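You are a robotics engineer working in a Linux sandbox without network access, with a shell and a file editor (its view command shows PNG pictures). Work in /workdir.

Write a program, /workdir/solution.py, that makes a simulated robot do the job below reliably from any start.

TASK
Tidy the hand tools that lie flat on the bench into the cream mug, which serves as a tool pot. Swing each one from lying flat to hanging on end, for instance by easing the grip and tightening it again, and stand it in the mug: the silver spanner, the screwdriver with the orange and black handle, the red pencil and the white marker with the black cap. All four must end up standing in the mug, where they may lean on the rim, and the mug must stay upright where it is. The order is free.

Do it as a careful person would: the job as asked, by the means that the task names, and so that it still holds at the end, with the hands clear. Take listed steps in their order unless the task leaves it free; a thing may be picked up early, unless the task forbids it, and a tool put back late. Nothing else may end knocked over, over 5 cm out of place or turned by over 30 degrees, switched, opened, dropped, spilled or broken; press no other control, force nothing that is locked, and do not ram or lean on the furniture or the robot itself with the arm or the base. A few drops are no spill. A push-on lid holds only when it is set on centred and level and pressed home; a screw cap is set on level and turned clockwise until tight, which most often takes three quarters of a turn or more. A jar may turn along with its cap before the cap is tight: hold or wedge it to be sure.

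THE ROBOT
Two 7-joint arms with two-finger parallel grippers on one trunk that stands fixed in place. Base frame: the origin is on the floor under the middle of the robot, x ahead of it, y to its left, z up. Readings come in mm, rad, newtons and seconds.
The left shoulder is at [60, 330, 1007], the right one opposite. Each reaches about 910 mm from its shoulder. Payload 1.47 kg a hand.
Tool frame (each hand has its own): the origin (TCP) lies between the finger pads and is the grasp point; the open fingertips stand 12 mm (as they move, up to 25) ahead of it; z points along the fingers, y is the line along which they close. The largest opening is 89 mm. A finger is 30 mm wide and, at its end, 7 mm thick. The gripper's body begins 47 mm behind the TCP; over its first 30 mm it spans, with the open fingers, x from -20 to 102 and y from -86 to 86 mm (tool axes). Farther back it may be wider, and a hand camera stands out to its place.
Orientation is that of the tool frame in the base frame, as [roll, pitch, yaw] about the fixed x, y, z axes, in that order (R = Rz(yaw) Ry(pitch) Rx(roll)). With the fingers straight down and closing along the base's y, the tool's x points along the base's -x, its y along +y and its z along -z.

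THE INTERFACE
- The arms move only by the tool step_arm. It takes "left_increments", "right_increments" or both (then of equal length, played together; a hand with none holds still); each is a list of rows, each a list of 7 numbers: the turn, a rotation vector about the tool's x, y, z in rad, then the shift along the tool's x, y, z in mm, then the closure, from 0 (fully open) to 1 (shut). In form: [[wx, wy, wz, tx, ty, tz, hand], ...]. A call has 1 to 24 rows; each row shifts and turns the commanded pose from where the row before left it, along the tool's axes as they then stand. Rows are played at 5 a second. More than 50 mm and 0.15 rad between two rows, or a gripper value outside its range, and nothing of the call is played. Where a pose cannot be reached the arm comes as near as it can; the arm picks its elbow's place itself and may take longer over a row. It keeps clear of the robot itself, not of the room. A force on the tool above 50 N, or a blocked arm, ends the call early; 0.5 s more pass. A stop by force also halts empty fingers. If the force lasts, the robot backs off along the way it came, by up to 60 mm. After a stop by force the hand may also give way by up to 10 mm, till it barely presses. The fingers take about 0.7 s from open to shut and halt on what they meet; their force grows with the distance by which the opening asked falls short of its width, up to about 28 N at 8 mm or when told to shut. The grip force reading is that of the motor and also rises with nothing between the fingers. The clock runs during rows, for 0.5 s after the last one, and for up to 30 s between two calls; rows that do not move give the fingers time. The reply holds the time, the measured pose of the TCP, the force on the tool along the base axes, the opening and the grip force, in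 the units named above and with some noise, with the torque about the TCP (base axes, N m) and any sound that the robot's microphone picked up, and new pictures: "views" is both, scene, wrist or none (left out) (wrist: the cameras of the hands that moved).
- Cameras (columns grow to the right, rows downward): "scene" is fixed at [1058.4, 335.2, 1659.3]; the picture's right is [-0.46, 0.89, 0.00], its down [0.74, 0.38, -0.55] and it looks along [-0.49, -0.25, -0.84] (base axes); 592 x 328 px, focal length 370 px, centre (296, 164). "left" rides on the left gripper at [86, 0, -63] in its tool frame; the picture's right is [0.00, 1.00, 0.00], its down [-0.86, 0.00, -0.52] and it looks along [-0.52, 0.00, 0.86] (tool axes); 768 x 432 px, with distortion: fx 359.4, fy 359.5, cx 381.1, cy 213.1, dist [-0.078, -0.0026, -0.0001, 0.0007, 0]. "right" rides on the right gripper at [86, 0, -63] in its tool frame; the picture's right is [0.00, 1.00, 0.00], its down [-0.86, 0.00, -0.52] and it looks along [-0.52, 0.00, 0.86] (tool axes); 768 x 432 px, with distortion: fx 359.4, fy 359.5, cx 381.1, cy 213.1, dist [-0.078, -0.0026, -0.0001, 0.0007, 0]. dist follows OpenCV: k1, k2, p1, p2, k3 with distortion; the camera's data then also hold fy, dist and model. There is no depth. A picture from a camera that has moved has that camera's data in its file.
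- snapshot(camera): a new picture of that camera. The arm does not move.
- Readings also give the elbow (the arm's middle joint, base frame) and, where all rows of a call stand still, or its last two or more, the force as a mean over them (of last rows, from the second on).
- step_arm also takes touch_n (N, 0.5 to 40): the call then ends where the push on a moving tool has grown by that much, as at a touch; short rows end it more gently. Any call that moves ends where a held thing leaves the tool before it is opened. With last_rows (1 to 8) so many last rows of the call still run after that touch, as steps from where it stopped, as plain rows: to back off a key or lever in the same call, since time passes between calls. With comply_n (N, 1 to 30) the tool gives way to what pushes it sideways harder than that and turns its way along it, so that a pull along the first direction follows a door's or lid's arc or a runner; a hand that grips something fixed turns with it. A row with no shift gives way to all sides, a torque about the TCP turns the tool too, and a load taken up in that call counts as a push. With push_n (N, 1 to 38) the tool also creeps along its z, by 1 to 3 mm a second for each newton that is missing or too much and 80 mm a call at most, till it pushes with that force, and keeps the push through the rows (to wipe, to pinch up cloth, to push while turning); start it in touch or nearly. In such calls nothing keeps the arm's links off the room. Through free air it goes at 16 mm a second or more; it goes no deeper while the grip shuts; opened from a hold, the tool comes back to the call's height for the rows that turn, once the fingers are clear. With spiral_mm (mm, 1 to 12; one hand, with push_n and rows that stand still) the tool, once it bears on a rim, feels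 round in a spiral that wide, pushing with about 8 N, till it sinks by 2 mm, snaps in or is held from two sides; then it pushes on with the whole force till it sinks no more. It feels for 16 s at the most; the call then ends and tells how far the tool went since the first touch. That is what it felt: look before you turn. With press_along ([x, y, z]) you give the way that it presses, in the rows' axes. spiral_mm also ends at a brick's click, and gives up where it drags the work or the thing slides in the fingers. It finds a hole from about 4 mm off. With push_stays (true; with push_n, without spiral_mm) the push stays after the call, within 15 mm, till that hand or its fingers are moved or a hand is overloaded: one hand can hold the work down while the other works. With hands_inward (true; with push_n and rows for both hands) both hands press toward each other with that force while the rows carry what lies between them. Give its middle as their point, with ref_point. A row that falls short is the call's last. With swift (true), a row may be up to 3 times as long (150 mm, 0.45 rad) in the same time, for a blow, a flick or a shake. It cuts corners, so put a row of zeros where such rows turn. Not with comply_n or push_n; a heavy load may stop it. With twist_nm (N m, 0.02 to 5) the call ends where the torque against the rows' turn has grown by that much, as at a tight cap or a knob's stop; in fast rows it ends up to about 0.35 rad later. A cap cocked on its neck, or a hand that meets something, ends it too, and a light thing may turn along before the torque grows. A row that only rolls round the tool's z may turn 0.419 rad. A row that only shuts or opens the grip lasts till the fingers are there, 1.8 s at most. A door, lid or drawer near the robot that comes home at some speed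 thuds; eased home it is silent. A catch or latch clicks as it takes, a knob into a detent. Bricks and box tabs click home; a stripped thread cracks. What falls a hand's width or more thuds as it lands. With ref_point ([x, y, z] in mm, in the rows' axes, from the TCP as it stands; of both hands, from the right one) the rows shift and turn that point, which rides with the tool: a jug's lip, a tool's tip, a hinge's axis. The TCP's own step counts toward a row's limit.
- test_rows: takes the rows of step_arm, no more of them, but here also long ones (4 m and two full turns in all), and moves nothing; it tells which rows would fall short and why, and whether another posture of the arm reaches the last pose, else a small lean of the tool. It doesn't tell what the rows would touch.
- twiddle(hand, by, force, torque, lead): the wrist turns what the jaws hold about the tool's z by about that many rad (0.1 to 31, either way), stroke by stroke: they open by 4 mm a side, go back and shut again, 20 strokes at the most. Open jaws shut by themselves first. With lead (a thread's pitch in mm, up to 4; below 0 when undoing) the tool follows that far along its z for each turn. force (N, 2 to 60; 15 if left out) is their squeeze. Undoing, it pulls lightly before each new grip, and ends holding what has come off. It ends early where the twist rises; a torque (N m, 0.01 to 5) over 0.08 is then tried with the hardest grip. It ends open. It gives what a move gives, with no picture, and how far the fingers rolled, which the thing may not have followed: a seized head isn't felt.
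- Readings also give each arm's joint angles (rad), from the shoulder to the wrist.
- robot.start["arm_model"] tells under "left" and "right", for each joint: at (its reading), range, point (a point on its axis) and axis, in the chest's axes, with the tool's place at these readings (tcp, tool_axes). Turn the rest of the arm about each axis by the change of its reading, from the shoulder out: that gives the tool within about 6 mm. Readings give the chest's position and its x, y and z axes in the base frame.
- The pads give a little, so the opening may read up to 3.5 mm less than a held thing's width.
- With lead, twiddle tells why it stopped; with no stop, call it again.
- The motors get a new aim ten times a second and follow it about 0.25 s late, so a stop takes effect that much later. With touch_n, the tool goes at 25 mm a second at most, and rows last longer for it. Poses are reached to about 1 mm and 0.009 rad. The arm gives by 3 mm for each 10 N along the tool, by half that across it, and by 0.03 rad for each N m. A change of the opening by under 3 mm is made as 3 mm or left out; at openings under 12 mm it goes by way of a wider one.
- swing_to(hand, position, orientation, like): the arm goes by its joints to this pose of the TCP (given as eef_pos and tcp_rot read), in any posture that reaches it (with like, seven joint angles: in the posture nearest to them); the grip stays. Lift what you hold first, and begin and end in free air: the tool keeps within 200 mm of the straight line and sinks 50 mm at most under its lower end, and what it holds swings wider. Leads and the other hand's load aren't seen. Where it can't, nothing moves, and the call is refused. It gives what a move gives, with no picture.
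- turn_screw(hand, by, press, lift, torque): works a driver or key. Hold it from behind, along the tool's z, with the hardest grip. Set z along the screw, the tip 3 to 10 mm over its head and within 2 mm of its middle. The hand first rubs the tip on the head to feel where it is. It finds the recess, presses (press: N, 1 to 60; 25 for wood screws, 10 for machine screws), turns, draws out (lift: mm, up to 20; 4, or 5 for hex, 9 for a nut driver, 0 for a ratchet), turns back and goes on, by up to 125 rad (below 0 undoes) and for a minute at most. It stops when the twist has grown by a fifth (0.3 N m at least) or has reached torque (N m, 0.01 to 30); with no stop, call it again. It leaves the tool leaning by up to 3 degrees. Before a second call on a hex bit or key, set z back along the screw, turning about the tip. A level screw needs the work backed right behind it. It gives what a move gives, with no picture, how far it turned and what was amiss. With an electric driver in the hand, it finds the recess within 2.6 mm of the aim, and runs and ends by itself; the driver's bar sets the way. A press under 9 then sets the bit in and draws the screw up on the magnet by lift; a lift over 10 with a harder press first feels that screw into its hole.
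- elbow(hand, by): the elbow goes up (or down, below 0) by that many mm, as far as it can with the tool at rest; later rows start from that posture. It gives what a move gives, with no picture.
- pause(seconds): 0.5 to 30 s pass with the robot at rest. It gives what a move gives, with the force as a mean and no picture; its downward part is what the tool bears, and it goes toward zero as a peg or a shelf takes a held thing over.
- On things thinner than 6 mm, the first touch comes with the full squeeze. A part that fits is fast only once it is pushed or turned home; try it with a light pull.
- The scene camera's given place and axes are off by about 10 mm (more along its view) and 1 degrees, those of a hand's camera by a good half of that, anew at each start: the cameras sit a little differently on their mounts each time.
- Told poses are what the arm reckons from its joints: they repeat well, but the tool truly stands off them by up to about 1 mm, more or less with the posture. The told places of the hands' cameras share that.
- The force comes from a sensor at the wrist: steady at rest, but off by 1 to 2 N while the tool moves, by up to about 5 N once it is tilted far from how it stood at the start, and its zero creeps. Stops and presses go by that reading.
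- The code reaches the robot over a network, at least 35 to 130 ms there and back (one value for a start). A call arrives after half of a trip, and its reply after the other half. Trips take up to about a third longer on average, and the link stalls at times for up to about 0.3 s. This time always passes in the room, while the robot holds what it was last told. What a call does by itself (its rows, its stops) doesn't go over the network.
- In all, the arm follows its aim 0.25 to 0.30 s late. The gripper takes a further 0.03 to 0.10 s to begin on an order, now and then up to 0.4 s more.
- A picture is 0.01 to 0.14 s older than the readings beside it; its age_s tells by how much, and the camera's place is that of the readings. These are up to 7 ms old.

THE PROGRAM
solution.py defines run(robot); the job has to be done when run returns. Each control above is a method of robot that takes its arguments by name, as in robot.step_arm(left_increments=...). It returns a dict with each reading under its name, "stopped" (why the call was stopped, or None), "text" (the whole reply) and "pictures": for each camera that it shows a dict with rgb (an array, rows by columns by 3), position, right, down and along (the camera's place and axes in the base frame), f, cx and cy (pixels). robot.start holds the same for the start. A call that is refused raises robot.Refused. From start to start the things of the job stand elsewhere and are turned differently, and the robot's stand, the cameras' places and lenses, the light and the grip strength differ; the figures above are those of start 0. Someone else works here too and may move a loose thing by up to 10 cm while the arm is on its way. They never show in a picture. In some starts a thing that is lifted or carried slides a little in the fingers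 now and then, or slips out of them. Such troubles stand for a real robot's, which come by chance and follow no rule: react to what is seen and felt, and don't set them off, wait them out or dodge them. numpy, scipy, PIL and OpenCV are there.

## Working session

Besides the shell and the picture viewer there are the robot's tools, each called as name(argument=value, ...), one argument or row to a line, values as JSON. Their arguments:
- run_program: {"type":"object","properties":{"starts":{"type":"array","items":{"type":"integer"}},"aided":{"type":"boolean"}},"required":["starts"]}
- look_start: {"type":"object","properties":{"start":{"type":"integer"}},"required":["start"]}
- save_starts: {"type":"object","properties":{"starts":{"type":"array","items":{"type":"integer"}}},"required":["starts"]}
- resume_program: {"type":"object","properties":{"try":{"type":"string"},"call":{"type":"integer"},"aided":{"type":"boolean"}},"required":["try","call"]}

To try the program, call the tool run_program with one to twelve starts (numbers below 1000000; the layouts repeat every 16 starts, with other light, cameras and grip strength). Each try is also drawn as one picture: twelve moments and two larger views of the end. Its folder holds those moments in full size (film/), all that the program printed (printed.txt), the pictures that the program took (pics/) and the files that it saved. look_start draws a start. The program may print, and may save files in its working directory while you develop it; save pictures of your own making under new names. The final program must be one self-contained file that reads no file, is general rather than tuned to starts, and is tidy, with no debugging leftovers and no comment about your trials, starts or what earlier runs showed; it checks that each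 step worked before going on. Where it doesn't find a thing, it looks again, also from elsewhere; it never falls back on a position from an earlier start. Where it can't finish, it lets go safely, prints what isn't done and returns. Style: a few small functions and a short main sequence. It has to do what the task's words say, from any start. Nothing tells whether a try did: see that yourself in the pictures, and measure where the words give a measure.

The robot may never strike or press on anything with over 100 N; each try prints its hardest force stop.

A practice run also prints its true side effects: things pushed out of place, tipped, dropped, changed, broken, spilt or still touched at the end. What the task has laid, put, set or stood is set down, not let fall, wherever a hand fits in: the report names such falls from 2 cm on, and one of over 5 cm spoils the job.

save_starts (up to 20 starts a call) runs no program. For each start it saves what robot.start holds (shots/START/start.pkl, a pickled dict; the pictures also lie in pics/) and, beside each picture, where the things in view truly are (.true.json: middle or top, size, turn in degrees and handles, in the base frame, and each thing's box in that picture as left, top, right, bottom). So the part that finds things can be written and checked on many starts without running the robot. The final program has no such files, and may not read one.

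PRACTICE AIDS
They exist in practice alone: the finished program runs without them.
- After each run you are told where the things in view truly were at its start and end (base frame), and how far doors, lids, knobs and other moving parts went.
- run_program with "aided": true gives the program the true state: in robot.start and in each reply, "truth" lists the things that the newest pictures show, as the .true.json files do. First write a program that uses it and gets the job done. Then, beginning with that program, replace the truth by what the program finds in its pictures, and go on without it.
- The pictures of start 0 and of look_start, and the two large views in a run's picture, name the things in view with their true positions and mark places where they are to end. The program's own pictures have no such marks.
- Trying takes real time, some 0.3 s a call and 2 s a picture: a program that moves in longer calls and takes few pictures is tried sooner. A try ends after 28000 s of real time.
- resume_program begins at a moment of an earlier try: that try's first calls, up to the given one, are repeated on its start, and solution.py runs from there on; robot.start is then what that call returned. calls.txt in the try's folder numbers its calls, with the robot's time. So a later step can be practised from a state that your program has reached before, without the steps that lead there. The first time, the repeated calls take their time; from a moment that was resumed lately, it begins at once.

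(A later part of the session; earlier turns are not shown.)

run_program(
  starts=[48,49,50,51,52,53,54,55,56,57,58,59],
  aided=true,
)

```text
start 48: the program ran to its end; ended at 351 s after 187 calls; force stops 0; side effects: none; picture: runs/018_start48/film.png
truly, at the start (base frame, mm): spanner middle [638.0, 392.0, 754.0], turned -88.0 degrees; mug middle [688.0, 95.0, 797.0], turned 77.0 degrees; cross screwdriver middle [612.0, -47.0, 765.0], turned -16.0 degrees; pencil middle [747.0, 392.0, 754.0], turned -89.0 degrees; whiteboard marker middle [677.0, -176.0, 759.0], turned -90.0 degrees; black marker cap middle [620.0, -176.0, 759.0], turned -90.0 degrees
truly, at the end (base frame, mm): spanner middle [675.0, 109.0, 842.0], turned -72.0 degrees; mug middle [688.0, 95.0, 797.0], turned 77.0 degrees; cross screwdriver middle [674.0, 65.0, 858.0], turned 172.0 degrees; pencil middle [661.0, 60.0, 836.0], turned -88.0 degrees; whiteboard marker middle [702.0, 84.0, 834.0], turned 35.0 degrees
truly, parts that move: home key slides from 0 (shut) to 2 (open) mm: -0 at the start, -0 to -0 on the way, -0 at the end; shutter key slides from 0 (shut) to 2 (open) mm: -0 at the start, -0 to -0 on the way, -0 at the end; tilt down key slides from 0 (shut) to 2 (open) mm: -0 at the start, -0 to -0 on the way, -0 at the end; tilt up key slides from 0 (shut) to 2 (open) mm: -0 at the start, -0 to -0 on the way, -0 at the end; elbow down key slides from 0 (shut) to 2 (open) mm: -0 at the start, -0 to -0 on the way, -0 at the end; parts scale tare button slides from 0 (shut) to 2 (open) mm: -0 at the start, -0 to -0 on the way, -0 at the end; tight bore of the green idler wheel slides from 0 (shut) to 5 (open) mm: 0 at the start, 0 to 0 on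 the way, 0 at the end; lens focus ring turns from 0 (shut) to 120 (open) degrees: 0 at the start, 0 to 0 on the way, 0 at the end
screwdriver: the fingers do not hold it
All four tools stand in the mug.

start 49: the program ran to its end; ended at 442 s after 234 calls; force stops 0; side effects: none; picture: runs/018_start49/film.png
truly, at the start (base frame, mm): spanner middle [656.0, 217.0, 754.0], turned 166.0 degrees; mug middle [672.0, 90.0, 797.0], turned 116.0 degrees; cross screwdriver middle [590.0, -200.0, 765.0], turned -90.0 degrees; pencil middle [731.0, 406.0, 754.0], turned -136.0 degrees; whiteboard marker middle [677.0, -226.0, 759.0], turned -90.0 degrees; black marker cap middle [620.0, -225.0, 759.0], turned -90.0 degrees
truly, at the end (base frame, mm): spanner middle [669.0, 105.0, 843.0], turned -75.0 degrees; mug middle [672.0, 90.0, 797.0], turned 116.0 degrees; cross screwdriver middle [674.0, 56.0, 858.0], turned -104.0 degrees; pencil middle [658.0, 55.0, 837.0], turned -84.0 degrees; whiteboard marker middle [697.0, 82.0, 834.0], turned 42.0 degrees
truly, parts that move: home key slides from 0 (shut) to 2 (open) mm: -0 at the start, -0 to -0 on the way, -0 at the end; tilt down key slides from 0 (shut) to 2 (open) mm: -0 at the start, -0 to -0 on the way, -0 at the end; shutter key slides from 0 (shut) to 2 (open) mm: -0 at the start, -0 to -0 on the way, -0 at the end; elbow down key slides from 0 (shut) to 2 (open) mm: -0 at the start, -0 to -0 on the way, -0 at the end; tilt up key slides from 0 (shut) to 2 (open) mm: -0 at the start, -0 to -0 on the way, -0 at the end; elbow up key slides from 0 (shut) to 2 (open) mm: -0 at the start, -0 to -0 on the way, -0 at the end; lift down key slides from 0 (shut) to 2 (open)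 mm: -0 at the start, -0 to -0 on the way, -0 at the end; tight bore of the green idler wheel slides from 0 (shut) to 5 (open) mm: 0 at the start, 0 to 0 on the way, 0 at the end
spanner: it does not stay in one place
spanner: it has slipped
All four tools stand in the mug.

start 50: the program ran to its end; ended at 360 s after 198 calls; force stops 0; side effects: none; picture: runs/018_start50/film.png
truly, at the start (base frame, mm): spanner middle [560.0, 150.0, 754.0], turned -98.0 degrees; mug middle [684.0, 54.0, 797.0], turned 159.0 degrees; cross screwdriver middle [587.0, -146.0, 765.0], turned 165.0 degrees; pencil middle [658.0, 294.0, 754.0], turned -118.0 degrees; whiteboard marker middle [677.0, -226.0, 759.0], turned -90.0 degrees
truly, at the end (base frame, mm): spanner middle [690.0, 79.0, 843.0], turned -66.0 degrees; mug middle [684.0, 54.0, 797.0], turned 159.0 degrees; cross screwdriver middle [695.0, 33.0, 858.0], turned -90.0 degrees; pencil middle [672.0, 36.0, 842.0], turned -113.0 degrees; whiteboard marker middle [719.0, 57.0, 834.0], turned 32.0 degrees
truly, parts that move: home key slides from 0 (shut) to 2 (open) mm: -0 at the start, -0 to -0 on the way, -0 at the end; tilt down key slides from 0 (shut) to 2 (open) mm: -0 at the start, -0 to -0 on the way, -0 at the end; shutter key slides from 0 (shut) to 2 (open) mm: -0 at the start, -0 to -0 on the way, -0 at the end; elbow down key slides from 0 (shut) to 2 (open) mm: -0 at the start, -0 to -0 on the way, -0 at the end; tilt up key slides from 0 (shut) to 2 (open) mm: -0 at the start, -0 to -0 on the way, -0 at the end; elbow up key slides from 0 (shut) to 2 (open) mm: -0 at the start, -0 to -0 on the way, -0 at the end; lift down key slides from 0 (shut) to 2 (open)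 mm: -0 at the start, -0 to -0 on the way, -0 at the end; tight bore of the green idler wheel slides from 0 (shut) to 5 (open) mm: 0 at the start, 0 to 0 on the way, 0 at the end
screwdriver: it has slipped
All four tools stand in the mug.

start 51: the program ran to its end; ended at 304 s after 162 calls; force stops 0; side effects: none; picture: runs/018_start51/film.png
truly, at the start (base frame, mm): spanner middle [408.0, 231.0, 754.0], turned 41.0 degrees; mug middle [511.0, 23.0, 797.0], turned -51.0 degrees; cross screwdriver middle [404.0, -171.0, 765.0], turned -84.0 degrees; pencil middle [566.0, 359.0, 754.0], turned -96.0 degrees; whiteboard marker middle [527.0, -276.0, 759.0], turned -90.0 degrees; black marker cap middle [470.0, -276.0, 759.0], turned -90.0 degrees
truly, at the end (base frame, mm): spanner middle [491.0, 68.0, 842.0], turned -63.0 degrees; mug middle [511.0, 23.0, 797.0], turned -51.0 degrees; cross screwdriver middle [496.0, 23.0, 858.0], turned -97.0 degrees; pencil middle [477.0, 21.0, 834.0], turned -94.0 degrees; whiteboard marker middle [521.0, 43.0, 834.0], turned 53.0 degrees; parts scale tare button middle [639.0, -415.0, 769.0], slid to -0.0 (shut 0.0, open 2.0); elbow down key middle [647.0, 510.0, 778.0], slid to -0.0 (shut 0.0, open 2.0); shutter key middle [681.0, 454.0, 778.0], slid to -0.0 (shut 0.0, open 2.0); black marker cap middle [520.0, 44.0, 777.0], turned 53.0 degrees
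truly, parts that move: parts scale tare button slides from 0 (shut) to 2 (open) mm: -0 at the start, -0 to -0 on the way, -0 at the end; home key slides from 0 (shut) to 2 (open) mm: -0 at the start, -0 to -0 on the way, -0 at the end; shutter key slides from 0 (shut) to 2 (open) mm: -0 at the start, -0 to -0 on the way, -0 at the end; tilt down key slides from 0 (shut) to 2 (open) mm: -0 at the start, -0 to -0 on the way, -0 at the end; tilt up key slides from 0 (shut) to 2 (open) mm: -0 at the start, -0 to -0 on the way, -0 at the end; elbow down key slides from 0 (shut) to 2 (open) mm: -0 at the start, -0 to -0 on the way, -0 at the end; elbow up key slides from 0 (shut) to 2 (open) mm: -0 at the start, -0 to -0 on the way, -0 at the end; lift down key slides from 0 (shut) to 2 (open) mm: -0 at the start, -0 to -0 on the way, -0 at the end
All four tools stand in the mug.

start 52: the program ran to its end; ended at 310 s after 163 calls; force stops 0; side effects: none; picture: runs/018_start52/film.png
truly, at the start (base frame, mm): spanner middle [624.0, 231.0, 754.0], turned 167.0 degrees; mug middle [697.0, 7.0, 797.0], turned -92.0 degrees; cross screwdriver middle [541.0, -219.0, 765.0], turned -90.0 degrees; pencil middle [685.0, 395.0, 754.0], turned -67.0 degrees; whiteboard marker middle [677.0, -226.0, 759.0], turned -90.0 degrees
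truly, at the end (base frame, mm): spanner middle [688.0, 56.0, 843.0], turned -73.0 degrees; mug middle [697.0, 7.0, 797.0], turned -92.0 degrees; cross screwdriver middle [693.0, 7.0, 858.0], turned -109.0 degrees; pencil middle [676.0, 7.0, 836.0], turned -86.0 degrees; whiteboard marker middle [715.0, 33.0, 834.0], turned 38.0 degrees
truly, parts that move: home key slides from 0 (shut) to 2 (open) mm: -0 at the start, -0 to -0 on the way, -0 at the end; tilt down key slides from 0 (shut) to 2 (open) mm: -0 at the start, -0 to -0 on the way, -0 at the end; shutter key slides from 0 (shut) to 2 (open) mm: -0 at the start, -0 to -0 on the way, -0 at the end; elbow down key slides from 0 (shut) to 2 (open) mm: -0 at the start, -0 to -0 on the way, -0 at the end; tilt up key slides from 0 (shut) to 2 (open) mm: -0 at the start, -0 to -0 on the way, -0 at the end; elbow up key slides from 0 (shut) to 2 (open) mm: -0 at the start, -0 to -0 on the way, -0 at the end; lift down key slides from 0 (shut) to 2 (open) mm: -0 at the start, -0 to -0 on the way, -0 at the end; parts scale tare button slides from 0 (shut) to 2 (open) mm: -0 at the start, -0 to -0 on the way, -0 at the end
All four tools stand in the mug.

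start 53: the program ran to its end; ended at 300 s after 160 calls; force stops 0; side effects: none; picture: runs/018_start53/film.png
truly, at the start (base frame, mm): spanner middle [531.0, 200.0, 754.0], turned -100.0 degrees; mug middle [699.0, 43.0, 797.0], turned 96.0 degrees; cross screwdriver middle [641.0, -196.0, 765.0], turned 163.0 degrees; pencil middle [674.0, 230.0, 754.0], turned 59.0 degrees; whiteboard marker middle [677.0, -276.0, 759.0], turned -90.0 degrees
truly, at the end (base frame, mm): spanner middle [694.0, 56.0, 840.0], turned -72.0 degrees; mug middle [699.0, 43.0, 797.0], turned 96.0 degrees; cross screwdriver middle [692.0, 9.0, 858.0], turned -110.0 degrees; pencil middle [675.0, 15.0, 834.0], turned 73.0 degrees; whiteboard marker middle [724.0, 29.0, 834.0], turned 23.0 degrees
truly, parts that move: home key slides from 0 (shut) to 2 (open) mm: -0 at the start, -0 to -0 on the way, -0 at the end; tilt down key slides from 0 (shut) to 2 (open) mm: -0 at the start, -0 to -0 on the way, -0 at the end; shutter key slides from 0 (shut) to 2 (open) mm: -0 at the start, -0 to -0 on the way, -0 at the end; elbow down key slides from 0 (shut) to 2 (open) mm: -0 at the start, -0 to -0 on the way, -0 at the end; tilt up key slides from 0 (shut) to 2 (open) mm: -0 at the start, -0 to -0 on the way, -0 at the end; lift down key slides from 0 (shut) to 2 (open) mm: -0 at the start, -0 to -0 on the way, -0 at the end; elbow up key slides from 0 (shut) to 2 (open) mm: -0 at the start, -0 to -0 on the way, -0 at the end; parts scale tare button slides from 0 (shut) to 2 (open) mm: -0 at the start, -0 to -0 on the way, -0 at the end
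All four tools stand in the mug.

start 54: the program ran to its end; ended at 362 s after 187 calls; force stops 0; side effects: none; picture: runs/018_start54/film.png
truly, at the start (base frame, mm): spanner middle [480.0, 260.0, 754.0], turned -98.0 degrees; mug middle [627.0, 141.0, 797.0], turned -16.0 degrees; cross screwdriver middle [516.0, -100.0, 765.0], turned -138.0 degrees; pencil middle [648.0, 279.0, 754.0], turned -153.0 degrees; whiteboard marker middle [627.0, -226.0, 759.0], turned -90.0 degrees
truly, at the end (base frame, mm): spanner middle [599.0, 177.0, 843.0], turned -60.0 degrees; mug middle [627.0, 141.0, 797.0], turned -16.0 degrees; cross screwdriver middle [602.0, 128.0, 858.0], turned -99.0 degrees; pencil middle [586.0, 129.0, 836.0], turned 93.0 degrees; whiteboard marker middle [626.0, 155.0, 834.0], turned 51.0 degrees; black marker cap middle [625.0, 156.0, 777.0], turned 51.0 degrees
truly, parts that move: home key slides from 0 (shut) to 2 (open) mm: -0 at the start, -0 to -0 on the way, -0 at the end; shutter key slides from 0 (shut) to 2 (open) mm: -0 at the start, -0 to -0 on the way, -0 at the end; tilt down key slides from 0 (shut) to 2 (open) mm: -0 at the start, -0 to -0 on the way, -0 at the end; tilt up key slides from 0 (shut) to 2 (open) mm: -0 at the start, -0 to -0 on the way, -0 at the end; elbow down key slides from 0 (shut) to 2 (open) mm: -0 at the start, -0 to -0 on the way, -0 at the end; elbow up key slides from 0 (shut) to 2 (open) mm: -0 at the start, -0 to -0 on the way, -0 at the end; lens focus ring turns from 0 (shut) to 120 (open) degrees: 0 at the start, 0 to 0 on the way, 0 at the end; camera head turns from 0 (shut) to 40 (open) degrees: 0 at the start, 0 to 0 on the way, 0 at the end
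spanner: the fingers do not hold it
All four tools stand in the mug.

start 55: the program ran to its end; ended at 302 s after 165 calls; force stops 0; side effects: none; picture: runs/018_start55/film.png
truly, at the start (base frame, mm): spanner middle [580.0, 155.0, 754.0], turned 82.0 degrees; mug middle [710.0, -84.0, 797.0], turned 14.0 degrees; cross screwdriver middle [602.0, -279.0, 765.0], turned 82.0 degrees; pencil middle [718.0, 229.0, 754.0], turned 173.0 degrees; whiteboard marker middle [727.0, -276.0, 759.0], turned -90.0 degrees; black marker cap middle [670.0, -276.0, 759.0], turned -90.0 degrees
truly, at the end (base frame, mm): spanner middle [678.0, -104.0, 831.0], turned 80.0 degrees; mug middle [710.0, -84.0, 797.0], turned 14.0 degrees; cross screwdriver middle [703.0, -112.0, 858.0], turned -42.0 degrees; pencil middle [681.0, -111.0, 833.0], turned -71.0 degrees
truly, parts that move: home key slides from 0 (shut) to 2 (open) mm: -0 at the start, -0 to -0 on the way, -0 at the end; tilt down key slides from 0 (shut) to 2 (open) mm: -0 at the start, -0 to -0 on the way, -0 at the end; shutter key slides from 0 (shut) to 2 (open) mm: -0 at the start, -0 to -0 on the way, -0 at the end; elbow down key slides from 0 (shut) to 2 (open) mm: -0 at the start, -0 to -0 on the way, -0 at the end; tilt up key slides from 0 (shut) to 2 (open) mm: -0 at the start, -0 to -0 on the way, -0 at the end; lift down key slides from 0 (shut) to 2 (open) mm: -0 at the start, -0 to -0 on the way, -0 at the end; elbow up key slides from 0 (shut) to 2 (open) mm: -0 at the start, -0 to -0 on the way, -0 at the end; pan right key slides from 0 (shut) to 2 (open) mm: -0 at the start, -0 to -0 on the way, -0 at the end
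All four tools stand in the mug.

start 56: the program ran to its end; ended at 317 s after 162 calls; force stops 0; side effects: none; picture: runs/018_start56/film.png
truly, at the start (base frame, mm): spanner middle [638.0, 290.0, 754.0], turned -82.0 degrees; mug middle [688.0, 15.0, 797.0], turned -21.0 degrees; cross screwdriver middle [550.0, -294.0, 765.0], turned 87.0 degrees; pencil middle [752.0, 264.0, 754.0], turned -64.0 degrees; whiteboard marker middle [677.0, -276.0, 759.0], turned -90.0 degrees
truly, at the end (base frame, mm): spanner middle [661.0, 51.0, 842.0], turned -60.0 degrees; mug middle [688.0, 15.0, 797.0], turned -21.0 degrees; cross screwdriver middle [665.0, 4.0, 858.0], turned -109.0 degrees; pencil middle [648.0, 5.0, 834.0], turned 89.0 degrees; whiteboard marker middle [689.0, 27.0, 834.0], turned 36.0 degrees
truly, parts that move: home key slides from 0 (shut) to 2 (open) mm: -0 at the start, -0 to -0 on the way, -0 at the end; tilt down key slides from 0 (shut) to 2 (open) mm: -0 at the start, -0 to -0 on the way, -0 at the end; shutter key slides from 0 (shut) to 2 (open) mm: -0 at the start, -0 to -0 on the way, -0 at the end; elbow down key slides from 0 (shut) to 2 (open) mm: -0 at the start, -0 to -0 on the way, -0 at the end; tilt up key slides from 0 (shut) to 2 (open) mm: -0 at the start, -0 to -0 on the way, -0 at the end; lift down key slides from 0 (shut) to 2 (open) mm: -0 at the start, -0 to -0 on the way, -0 at the end; elbow up key slides from 0 (shut) to 2 (open) mm: -0 at the start, -0 to -0 on the way, -0 at the end; pan right key slides from 0 (shut) to 2 (open) mm: -0 at the start, -0 to -0 on the way, -0 at the end
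All four tools stand in the mug.

start 57: the program ran to its end; ended at 888 s after 478 calls; force stops 0; side effects: none; picture: runs/018_start57/film.png
truly, at the start (base frame, mm): spanner middle [614.0, 204.0, 754.0], turned 83.0 degrees; mug middle [705.0, 111.0, 797.0], turned 99.0 degrees; cross screwdriver middle [562.0, -194.0, 765.0], turned 92.0 degrees; pencil middle [765.0, 353.0, 754.0], turned -132.0 degrees; whiteboard marker middle [677.0, -276.0, 759.0], turned -90.0 degrees; black marker cap middle [620.0, -276.0, 759.0], turned -90.0 degrees
truly, at the end (base frame, mm): spanner middle [733.0, 92.0, 832.0], turned -29.0 degrees; mug middle [705.0, 110.0, 797.0], turned 99.0 degrees; cross screwdriver middle [698.0, 79.0, 858.0], turned -134.0 degrees; pencil middle [682.0, 79.0, 836.0], turned 85.0 degrees; whiteboard marker middle [724.0, 74.0, 833.0], turned 24.0 degrees
truly, parts that move: home key slides from 0 (shut) to 2 (open) mm: -0 at the start, -0 to -0 on the way, -0 at the end; tilt down key slides from 0 (shut) to 2 (open) mm: -0 at the start, -0 to -0 on the way, -0 at the end; shutter key slides from 0 (shut) to 2 (open) mm: -0 at the start, -0 to -0 on the way, -0 at the end; elbow down key slides from 0 (shut) to 2 (open) mm: -0 at the start, -0 to -0 on the way, -0 at the end; tilt up key slides from 0 (shut) to 2 (open) mm: -0 at the start, -0 to -0 on the way, -0 at the end; lift down key slides from 0 (shut) to 2 (open) mm: -0 at the start, -0 to -0 on the way, -0 at the end; elbow up key slides from 0 (shut) to 2 (open) mm: -0 at the start, -0 to -0 on the way, -0 at the end; parts scale tare button slides from 0 (shut) to 2 (open) mm: -0 at the start, -0 to -0 on the way, -0 at the end
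pencil: the fingers do not hold it
spanner: it does not stay in one place
spanner: it does not stay in one place
spanner: it does not stay in one place
spanner: it does not stay in one place
spanner: it does not stay in one place
Not seen standing in the mug: spanner.

start 58: the program ran to its end; ended at 367 s after 192 calls; force stops 0; side effects: none; picture: runs/018_start58/film.png
truly, at the start (base frame, mm): spanner middle [521.0, 305.0, 754.0], turned -98.0 degrees; mug middle [628.0, 187.0, 797.0], turned 161.0 degrees; cross screwdriver middle [480.0, -96.0, 765.0], turned -104.0 degrees; pencil middle [687.0, 407.0, 754.0], turned 34.0 degrees; whiteboard marker middle [627.0, -176.0, 759.0], turned -90.0 degrees; black marker cap middle [570.0, -176.0, 759.0], turned -90.0 degrees
truly, at the end (base frame, mm): spanner middle [635.0, 212.0, 843.0], turned -61.0 degrees; mug middle [628.0, 187.0, 797.0], turned 161.0 degrees; cross screwdriver middle [637.0, 172.0, 858.0], turned 103.0 degrees; pencil middle [619.0, 167.0, 836.0], turned -97.0 degrees; whiteboard marker middle [662.0, 188.0, 834.0], turned 60.0 degrees; black marker cap middle [661.0, 189.0, 777.0], turned 60.0 degrees
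truly, parts that move: home key slides from 0 (shut) to 2 (open) mm: -0 at the start, -0 to -0 on the way, -0 at the end; shutter key slides from 0 (shut) to 2 (open) mm: -0 at the start, -0 to -0 on the way, -0 at the end; tilt down key slides from 0 (shut) to 2 (open) mm: -0 at the start, -0 to -0 on the way, -0 at the end; tilt up key slides from 0 (shut) to 2 (open) mm: -0 at the start, -0 to -0 on the way, -0 at the end; elbow down key slides from 0 (shut) to 2 (open) mm: -0 at the start, -0 to -0 on the way, -0 at the end; lens focus ring turns from 0 (shut) to 120 (open) degrees: 0 at the start, 0 to 0 on the way, 0 at the end; camera head turns from 0 (shut) to 40 (open) degrees: 0 at the start, 0 to 0 on the way, 0 at the end; parts scale tare button slides from 0 (shut) to 2 (open) mm: -0 at the start, -0 to -0 on the way, -0 at the end
screwdriver: the fingers do not hold it
All four tools stand in the mug.

start 59: the program ran to its end; ended at 315 s after 166 calls; force stops 0; side effects: none; picture: runs/018_start59/film.png
truly, at the start (base frame, mm): spanner middle [576.0, 313.0, 754.0], turned 104.0 degrees; mug middle [640.0, 40.0, 797.0], turned -114.0 degrees; cross screwdriver middle [493.0, -148.0, 765.0], turned 87.0 degrees; pencil middle [620.0, 176.0, 754.0], turned -15.0 degrees; whiteboard marker middle [627.0, -276.0, 759.0], turned -90.0 degrees; black marker cap middle [570.0, -275.0, 759.0], turned -90.0 degrees
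truly, at the end (base frame, mm): spanner middle [635.0, 87.0, 843.0], turned -78.0 degrees; mug middle [640.0, 40.0, 797.0], turned -114.0 degrees; cross screwdriver middle [638.0, 38.0, 858.0], turned -105.0 degrees; pencil middle [622.0, 40.0, 837.0], turned 92.0 degrees; whiteboard marker middle [663.0, 63.0, 834.0], turned 41.0 degrees
truly, parts that move: home key slides from 0 (shut) to 2 (open) mm: -0 at the start, -0 to -0 on the way, -0 at the end; tilt down key slides from 0 (shut) to 2 (open) mm: -0 at the start, -0 to -0 on the way, -0 at the end; shutter key slides from 0 (shut) to 2 (open) mm: -0 at the start, -0 to -0 on the way, -0 at the end; elbow down key slides from 0 (shut) to 2 (open) mm: -0 at the start, -0 to -0 on the way, -0 at the end; tilt up key slides from 0 (shut) to 2 (open) mm: -0 at the start, -0 to -0 on the way, -0 at the end; elbow up key slides from 0 (shut) to 2 (open) mm: -0 at the start, -0 to -0 on the way, -0 at the end; lift down key slides from 0 (shut) to 2 (open) mm: -0 at the start, -0 to -0 on the way, -0 at the end; lift up key slides from 0 (shut) to 2 (open) mm: -0 at the start, -0 to -0 on the way, -0 at the end
All four tools stand in the mug.
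```

```bash
cd /workdir; grep -v '      ' runs/018_start57/log.txt | cut -c1-220 | head -150
```

```text
 14   25.2 calibrate [4.1 1.7 4.7] [ 0.5  0.  -0.3] (3.2s)
 26   47.7 calibrate [ 1.  -0.5 11.8] [-0.2 -0.2 -0.2] (1.8s)
 26   47.7 find_mug [0, 1, 2, 3, 4, 5, 6, 7] 0.39 [707.7  98.4 750. ] err [-0.   4.7] (1.5s)
 26   47.7 find_handle 100 true 99.0 (0.0s)
 26   47.7 find_lying marker [0, 1, 2, 3] 0.11 mid [616. 217. 759.] ax [  9. 100.   0.] err [-60.9 493.2   0. ] (2.1s)
 26   47.7 find_lying marker [4, 5, 6, 7] 0.68 mid [ 679. -278.  759.] ax [100.   3.   0.] err [ 1.5 -1.7  0. ] (2.3s)
 26   47.7 find_lying screwdriver [0, 1, 2, 3] 0.42 mid [ 568. -187.  766.] ax [ -2. 100.   0.] err [5.8 7.3 0.5] (3.6s)
 26   47.7 find_lying screwdriver [4, 5, 6, 7] 0.51 mid [ 562. -198.  766.] ax [ -2. 100.   0.] err [-0.3 -3.8  0.5] (2.0s)
 26   47.7 find_lying pencil [0, 1, 2, 3] 0.69 mid [758. 354. 754.] ax [65. 76.  0.] err [-7.4  0.6  0. ] (1.7s)
 26   47.7 find_lying pencil [4, 5, 6, 7] 0.26 mid [763. 354. 754.] ax [66. 75.  0.] err [-1.5  1.   0. ] (3.0s)
 26   47.7 find_lying spanner [0, 1, 2, 3] 0.54 mid [613. 203. 754.] ax [-11. -99.   0.] err [-1.  -0.7  0. ] (2.1s)
 26   47.7 find_lying spanner [4, 5, 6, 7] 0.35 mid [615. 209. 754.] ax [-15. -99.   0.] err [1.2 5.  0. ] (2.3s)
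 26   47.7 plan_grasp right (123, False, 0.0, False) [ 721.3 -276.3  775. ] yaw 1 (0.1s)
 30   66.1 find_lying marker [8] 0.83 mid [ 675. -277.  759.] ax [100.   1.   0.] err [-1.8 -0.8  0. ] (0.3s)
 30   66.1 plan_grasp right (123, False, 0.0, False) [ 717.9 -276.2  775. ] yaw 0 (0.0s)
 34   73.4 plan_carry [array([ 718., -277.,  820.]), array([ 718., -277.,  820.]), array([ 706., -128.,  820.]), array([ 706., -128.,  820.]), array([ 706., -128.,  820.])] (0.3s)
 39   87.5 find_mug [9] 0.68 [706.6  94.5 750. ] err [-1.1  0.8] (0.1s)
 41   89.0 find_held marker [9, 10] 0.41 reach 118 pivot 1 depth 23 mid [677. -64. 949.] ax [  0.   1. 100.] err [0.6 5.8 3.4] (0.5s)
 41   89.0 plan_slot [18.  8.  0.] swerve 0.0 (0.0s)
 43   91.5 find_held marker [9, 11] 0.40 reach 126 pivot -1 depth 18 mid [726. 105. 939.] ax [ -0.  -1. 100.] err [ 0.4  2.5 -3.7] (0.4s)
 43   91.5 find_mug [11] 0.60 [706.3  94.4 750. ] err [-1.5  0.7] (0.1s)
 45   99.2 lower True foot [ 0.3  0.3 -4.2] (9.7s)
 59  117.0 find_mug [12, 13, 14] 0.48 [707.4  92.6 750. ] err [-0.4 -1.1] (0.3s)
 59  117.0 find_handle 100 true 99.0 (0.0s)
 59  117.0 find_standing marker [12, 13, 14] 0.59 mid [725. 104. 837.] ax [  5.   4. 100.] err [-0.5  0.6  3.1] (0.4s)
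 59  117.0 plan_grasp right (129, False, -0.2, False) [ 561.2 -169.7  775. ] yaw 91 (0.0s)
 63  125.5 find_lying screwdriver [15] 0.71 mid [ 562. -196.  766.] ax [ -2. 100.   0.] err [-0.3 -2.3  0.5] (0.3s)
 63  125.5 plan_grasp right (129, False, -0.2, False) [ 561.1 -168.1  775. ] yaw 91 (0.0s)
 68  133.4 plan_carry [array([ 672., -168.,  820.]), array([ 672., -168.,  820.]), array([ 672., -202.,  820.]), array([ 672., -202.,  820.]), array([ 672., -202.,  820.])] (0.2s)
 73  143.8 find_mug [16] 0.67 [706.3  94.6 750. ] err [-1.5  0.9] (0.1s)
 75  145.6 find_held screwdriver [16, 17] 0.44 reach 130 pivot -7 depth 22 mid [679. -62. 966.] ax [  1.   7. 100.] err [ 1.4  7.1 -2.2] (0.6s)
 75  145.6 plan_slot [ -4. -14.   0.] swerve 0.0 (0.4s)
 77  148.6 find_held screwdriver [16, 18] 0.39 reach 134 pivot -8 depth 22 mid [703.  92. 959.] ax [  1.   7. 100.] err [ 1.7  7.3 -6.4] (0.7s)
 77  148.6 find_mug [18] 0.59 [705.9  94.5 750. ] err [-1.9  0.8] (0.1s)
 79  156.1 lower True foot [-0.3  0.2 -1. ] (9.0s)
 93  175.3 find_mug [19, 20, 21] 0.48 [707.1  92.3 750. ] err [-0.6 -1.4] (0.2s)
 93  175.3 find_handle 100 true 99.0 (0.0s)
 93  175.3 find_standing marker [19, 20, 21] 0.46 mid [725. 106. 837.] ax [  4.   0. 100.] err [0.2 2.8 3.2] (0.4s)
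 93  175.3 find_standing screwdriver [19, 20, 21] 0.29 mid [700.  83. 860.] ax [  3.  -2. 100.] err [-0.8  4.8  1.7] (0.7s)
 93  175.3 plan_grasp left (147, True, 0.0, False) [718.7 308.6 775. ] yaw -130 (0.1s)
 97  184.8 find_lying pencil [22] 0.86 mid [761. 351. 754.] ax [65. 76.  0.] err [-3.8 -1.8  0. ] (0.3s)
 97  184.8 plan_grasp left (147, True, 0.0, False) [722.5 306.  775. ] yaw -130 (0.1s)
102  193.6 PRINT pencil: the fingers do not hold it
118  218.1 find_lying pencil [23, 24, 25, 26] 0.74 mid [723. 274. 754.] ax [64. 77.  0.] err [-5.5  0.5  0. ] (1.1s)
118  218.1 plan_grasp left (125, True, 0.0, False) [698.4 245.8 775. ] yaw -130 (0.1s)
122  226.5 find_lying pencil [27] 0.89 mid [725. 272. 754.] ax [64. 77.  0.] err [-2.7 -1.8  0. ] (0.3s)
122  226.5 plan_grasp left (125, False, 0.0, False) [749.2 301.  775. ] yaw 50 (0.1s)
127  236.8 find_lying pencil [28] 0.92 mid [723. 272. 754.] ax [64. 77.  0.] err [-4.6 -2.   0. ] (0.3s)
127  236.8 plan_grasp left (125, False, 0.0, False) [747.4 300.8 775. ] yaw 50 (0.1s)
131  243.3 plan_carry [array([748., 301., 820.]), array([748., 401., 820.]), array([678., 415., 820.]), array([678., 415., 820.]), array([678., 415., 820.])] (0.4s)
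137  260.7 find_mug [29] 0.57 [707.8  91.5 750. ] err [ 0.  -2.2] (0.1s)
139  263.2 find_held pencil [29, 30] 0.67 reach 121 pivot 0 depth 22 mid [678. 256. 955.] ax [  0.  -0. 100.] err [ 0.5  1.6 -3. ] (0.7s)
139  263.2 plan_slot [-24.  10.   0.] swerve 0.0 (4.7s)
141  267.7 find_held pencil [29, 31] 0.63 reach 123 pivot -1 depth 23 mid [685.  99. 952.] ax [ -1.   2. 100.] err [ 2.3 -0.7 -3.8] (0.6s)
141  267.7 plan_slot [-24.  10.   0.] swerve 0.0 (4.9s)
143  271.1 find_held pencil [29, 32] 0.61 reach 122 pivot -2 depth 24 mid [684. 101. 951.] ax [ -0.   0. 100.] err [ 1.3 -1.  -3.4] (0.5s)
143  271.1 find_mug [32] 0.53 [707.6  91.8 750. ] err [-0.1 -1.9] (0.1s)
145  279.3 lower True foot [ 1.   0.  -5.3] (11.4s)
159  298.9 find_mug [33, 34, 35] 0.56 [707.4  93.9 750. ] err [-0.3  1.2] (0.3s)
159  298.9 find_handle 100 true 99.0 (0.0s)
159  298.9 find_standing marker [33, 34, 35] 0.46 mid [725. 102. 837.] ax [  1.   1. 100.] err [-0.2 -0.6  3.2] (0.7s)
159  298.9 find_standing screwdriver [33, 34, 35] 0.27 mid [701.  85. 860.] ax [  2.  -5. 100.] err [-1.   6.9  1.6] (0.9s)
159  298.9 find_standing pencil [33, 34, 35] 0.52 mid [689.  83. 832.] ax [ -9. -52.  85.] err [ 5.   4.  -2.4] (1.5s)
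159  298.9 plan_grasp left (112, True, 0.0, False) [615.7 227.2 775. ] yaw 83 (0.2s)
163  307.9 find_lying spanner [36] 0.71 mid [612. 201. 754.] ax [-12. -99.   0.] err [-2.4 -2.7  0. ] (0.3s)
163  307.9 plan_grasp left (126, False, 0.0, False) [606.9 163.6 775. ] yaw -97 (0.1s)
168  318.2 find_lying spanner [37] 0.62 mid [614. 209. 754.] ax [-11. -99.   0.] err [0.1 4.8 0. ] (0.5s)
168  318.2 plan_grasp left (112, True, 0.0, False) [616.8 232.7 775. ] yaw 83 (0.1s)
173  328.5 find_lying spanner [38] 0.72 mid [612. 201. 754.] ax [-12. -99.   0.] err [-2.1 -2.9  0. ] (0.3s)
173  328.5 plan_grasp left (126, False, 0.0, False) [607.2 163.4 775. ] yaw -97 (0.1s)
178  338.9 find_lying spanner [39] 0.61 mid [614. 209. 754.] ax [-12. -99.   0.] err [-0.2  5.1  0. ] (0.3s)
178  338.9 plan_grasp left (112, True, 0.0, False) [616.7 232.9 775. ] yaw 83 (0.1s)
178  338.9 PRINT spanner: it does not stay in one place
194  363.4 find_lying spanner [40, 41, 42, 43] 0.50 mid [613. 203. 754.] ax [-11. -99.   0.] err [-0.8 -0.6  0. ] (1.2s)
194  363.4 plan_grasp left (112, True, 0.0, False) [615.9 227.2 775. ] yaw 83 (0.1s)
198  371.6 find_lying spanner [44] 0.71 mid [611. 200. 754.] ax [-12. -99.   0.] err [-2.6 -3.9  0. ] (0.3s)
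198  371.6 plan_grasp left (126, False, 0.0, False) [606.8 162.4 775. ] yaw -96 (0.1s)
203  381.8 find_lying spanner [45] 0.61 mid [614. 209. 754.] ax [-12. -99.   0.] err [0.2 4.8 0. ] (0.3s)
203  381.8 plan_grasp left (112, True, 0.0, False) [617.  232.6 775. ] yaw 83 (0.1s)
208  392.0 find_lying spanner [46] 0.70 mid [612. 201. 754.] ax [-12. -99.   0.] err [-2.2 -2.9  0. ] (0.3s)
208  392.0 plan_grasp left (126, False, 0.0, False) [607.2 163.4 775. ] yaw -97 (0.1s)
213  402.1 find_lying spanner [47] 0.64 mid [614. 209. 754.] ax [-12. -99.   0.] err [-0.2  5.1  0. ] (0.3s)
213  402.1 plan_grasp left (112, True, 0.0, False) [616.6 232.9 775. ] yaw 83 (0.1s)
213  402.1 PRINT spanner: it does not stay in one place
229  427.9 find_lying spanner [48, 49, 50, 51] 0.52 mid [613. 203. 754.] ax [-12. -99.   0.] err [-1.  -1.4  0. ] (1.1s)
229  427.9 plan_grasp left (112, True, 0.0, False) [615.8 226.4 775. ] yaw 83 (0.1s)
233  436.8 find_lying spanner [52] 0.70 mid [612. 201. 754.] ax [-12. -99.   0.] err [-2.1 -2.9  0. ] (0.3s)
233  436.8 plan_grasp left (126, False, 0.0, False) [607.2 163.4 775. ] yaw -97 (0.1s)
238  447.4 find_lying spanner [53] 0.63 mid [614. 209. 754.] ax [-12. -99.   0.] err [-0.1  5.   0. ] (0.3s)
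238  447.4 plan_grasp left (112, True, 0.0, False) [616.9 232.8 775. ] yaw 82 (0.1s)
243  458.3 find_lying spanner [54] 0.70 mid [612. 201. 754.] ax [-12. -99.   0.] err [-2.4 -3.   0. ] (0.3s)
243  458.3 plan_grasp left (126, False, 0.0, False) [606.9 163.2 775. ] yaw -97 (0.1s)
248  468.6 find_lying spanner [55] 0.62 mid [614. 209. 754.] ax [-11. -99.   0.] err [0.1 5.  0. ] (0.3s)
248  468.6 plan_grasp left (112, True, 0.0, False) [616.8 232.9 775. ] yaw 83 (0.1s)
248  468.6 PRINT spanner: it does not stay in one place
264  492.0 find_lying spanner [56, 57, 58, 59] 0.51 mid [613. 203. 754.] ax [-11. -99.   0.] err [-0.9 -1.4  0. ] (1.1s)
264  492.0 plan_grasp left (112, True, 0.0, False) [615.7 226.5 775. ] yaw 83 (0.1s)
268  500.7 find_lying spanner [60] 0.71 mid [612. 201. 754.] ax [-12. -99.   0.] err [-2.2 -2.7  0. ] (0.3s)
268  500.7 plan_grasp left (126, False, 0.0, False) [607.3 163.6 775. ] yaw -96 (0.1s)
273  511.8 find_lying spanner [61] 0.64 mid [614. 209. 754.] ax [-11. -99.   0.] err [-0.3  5.   0. ] (0.3s)
273  511.8 plan_grasp left (112, True, 0.0, False) [616.5 232.8 775. ] yaw 83 (0.1s)
278  522.0 find_lying spanner [62] 0.71 mid [612. 201. 754.] ax [-12. -99.   0.] err [-2.2 -2.8  0. ] (0.3s)
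278  522.0 plan_grasp left (126, False, 0.0, False) [607.3 163.4 775. ] yaw -96 (0.1s)
283  532.1 find_lying spanner [63] 0.61 mid [614. 209. 754.] ax [-12. -99.   0.] err [-0.4  4.9  0. ] (0.3s)
283  532.1 plan_grasp left (112, True, 0.0, False) [616.4 232.8 775. ] yaw 83 (0.1s)
283  532.1 PRINT spanner: it does not stay in one place
299  555.3 find_lying spanner [64, 65, 66, 67] 0.53 mid [613. 203. 754.] ax [-11. -99.   0.] err [-1.1 -1.4  0. ] (1.2s)
299  555.3 plan_grasp left (112, True, 0.0, False) [615.7 226.5 775. ] yaw 83 (0.1s)
303  563.6 find_lying spanner [68] 0.70 mid [612. 201. 754.] ax [-12. -99.   0.] err [-2.5 -2.8  0. ] (0.3s)
303  563.6 plan_grasp left (126, False, 0.0, False) [606.9 163.5 775. ] yaw -97 (0.1s)
308  573.9 find_lying spanner [69] 0.62 mid [614. 209. 754.] ax [-12. -99.   0.] err [-0.2  4.7  0. ] (0.3s)
308  573.9 plan_grasp left (112, True, 0.0, False) [616.6 232.6 775. ] yaw 83 (0.1s)
313  584.2 find_lying spanner [70] 0.69 mid [612. 201. 754.] ax [-12. -99.   0.] err [-2.3 -3.   0. ] (0.3s)
313  584.2 plan_grasp left (126, False, 0.0, False) [607.1 163.2 775. ] yaw -96 (0.1s)
318  594.5 find_lying spanner [71] 0.61 mid [614. 209. 754.] ax [-13. -99.   0.] err [0.3 5.1 0. ] (0.3s)
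318  594.5 plan_grasp left (112, True, 0.0, False) [617.3 232.9 775. ] yaw 82 (0.1s)
318  594.5 PRINT spanner: it does not stay in one place
334  618.1 find_lying spanner [72, 73, 74, 75] 0.51 mid [613. 202. 754.] ax [-12. -99.   0.] err [-0.9 -1.6  0. ] (1.2s)
334  618.1 plan_grasp left (112, True, 0.0, False) [615.9 226.2 775. ] yaw 83 (0.1s)
338  626.1 find_lying spanner [76] 0.70 mid [611. 202. 754.] ax [-12. -99.   0.] err [-2.7 -2.5  0. ] (0.3s)
338  626.1 plan_grasp left (126, False, 0.0, False) [606.7 163.8 775. ] yaw -96 (0.1s)
343  637.9 find_lying spanner [77] 0.62 mid [614. 209. 754.] ax [-11. -99.   0.] err [-0.3  4.8  0. ] (0.3s)
343  637.9 plan_grasp left (112, True, 0.0, False) [616.3 232.6 775. ] yaw 83 (0.1s)
348  648.0 find_lying spanner [78] 0.70 mid [612. 201. 754.] ax [-12. -99.   0.] err [-2.  -2.9  0. ] (0.3s)
348  648.0 plan_grasp left (112, True, 0.0, False) [614.9 224.9 775. ] yaw 82 (0.1s)
353  655.7 plan_carry [array([655., 226., 820.]), array([655., 226., 820.]), array([678., 390., 820.]), array([678., 390., 820.]), array([678., 390., 820.])] (0.4s)
359  673.1 find_mug [79] 0.52 [707.7  90.9 750. ] err [-0.1 -1.8] (0.1s)
361  675.0 find_held spanner [79, 80] 0.38 reach 108 pivot 2 depth 23 mid [678. 254. 956.] ax [  -1.    3. -100.] err [-0.3 -0.1 -2.2] (0.5s)
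361  675.0 plan_slot [ 2. 20.  0.] swerve 0.0 (2.9s)
363  680.3 find_held spanner [79, 81] 0.27 reach 111 pivot -1 depth 25 mid [712. 106. 952.] ax [   1.   -2. -100.] err [ 1.7 -2.5 -4.3] (0.5s)
363  680.3 plan_slot [ 2. 20.  0.] swerve 0.0 (3.1s)
365  685.4 find_held spanner [79, 82] 0.28 reach 109 pivot 1 depth 27 mid [710. 110. 952.] ax [  -1.    3. -100.] err [ 1.5 -2.8 -3.2] (0.5s)
365  685.4 find_mug [82] 0.45 [706.5  90.9 750. ] err [-1.2 -1.8] (0.1s)
367  693.9 lower True foot [-0.7 -0.2 -4.5] (7.4s)
381  713.5 find_mug [83, 84, 85] 0.51 [707.   93.4 750. ] err [-0.7  0.7] (0.3s)
381  713.5 find_handle 100 true 99.0 (0.0s)
381  713.5 find_standing marker [83, 84, 85] 0.35 mid [725.  72. 834.] ax [ -7. -28.  96.] err [ 1.  -2.3  0.9] (0.5s)
381  713.5 find_standing screwdriver [83, 84, 85] 0.28 mid [700.  85. 859.] ax [ -5.  -4. 100.] err [1.6 6.4 1.5] (0.7s)
381  713.5 find_standing pencil [83, 84, 85] 0.52 mid [687.  83. 834.] ax [ -7. -46.  88.] err [ 4.9  4.3 -1.7] (0.6s)
381  713.5 find_standing spanner [83, 84, 85] 0.19 mid [709. 122. 845.] ax [  -3.    5. -100.] err [-23.9  30.3  12.9] (0.6s)
392  733.5 find_lying spanner [86, 87, 88, 89] 0.13 mid [792.  42. 754.] ax [-80.  61.   0.] err [ 58.7 -49.8 -78. ] (1.3s)
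403  752.2 find_lying spanner [90, 91, 92, 93] 0.13 mid [ 878. -125.  754.] ax [  -2. -100.    0.] err [ 145.4 -216.7  -78. ] (1.2s)
413  772.5 find_mug [94, 95, 96] 0.47 [707.5  94.1 750. ] err [-0.2  1.4] (0.3s)
413  772.5 find_handle 100 true 99.0 (0.0s)
413  772.5 find_standing marker [94, 95, 96] 0.29 mid [726.  72. 834.] ax [ -9. -27.  96.] err [ 1.7 -2.5  0.9] (0.4s)
413  772.5 find_standing screwdriver [94, 95, 96] 0.26 mid [698.  85. 859.] ax [  2.  -7. 100.] err [0.2 6.2 1.5] (0.7s)
413  772.5 find_standing pencil [94, 95, 96] 0.48 mid [685.  85. 836.] ax [ -8. -43.  90.] err [ 3.4  5.9 -0.4] (0.6s)
413  772.5 find_standing spanner [94, 95, 96] 0.20 mid [709. 123. 845.] ax [   4.    6. -100.] err [-24.2  31.4  12.8] (0.6s)
424  792.4 find_lying spanner [97, 98, 99, 100] 0.13 mid [812.  69. 754.] ax [-91.  41.   0.] err [ 78.8 -23.  -78. ] (1.3s)
435  811.3 find_lying spanner [101, 102, 103, 104] 0.15 mid [842. 113. 754.] ax [82. 58.  0.] err [109.4  20.8 -78. ] (1.3s)
```

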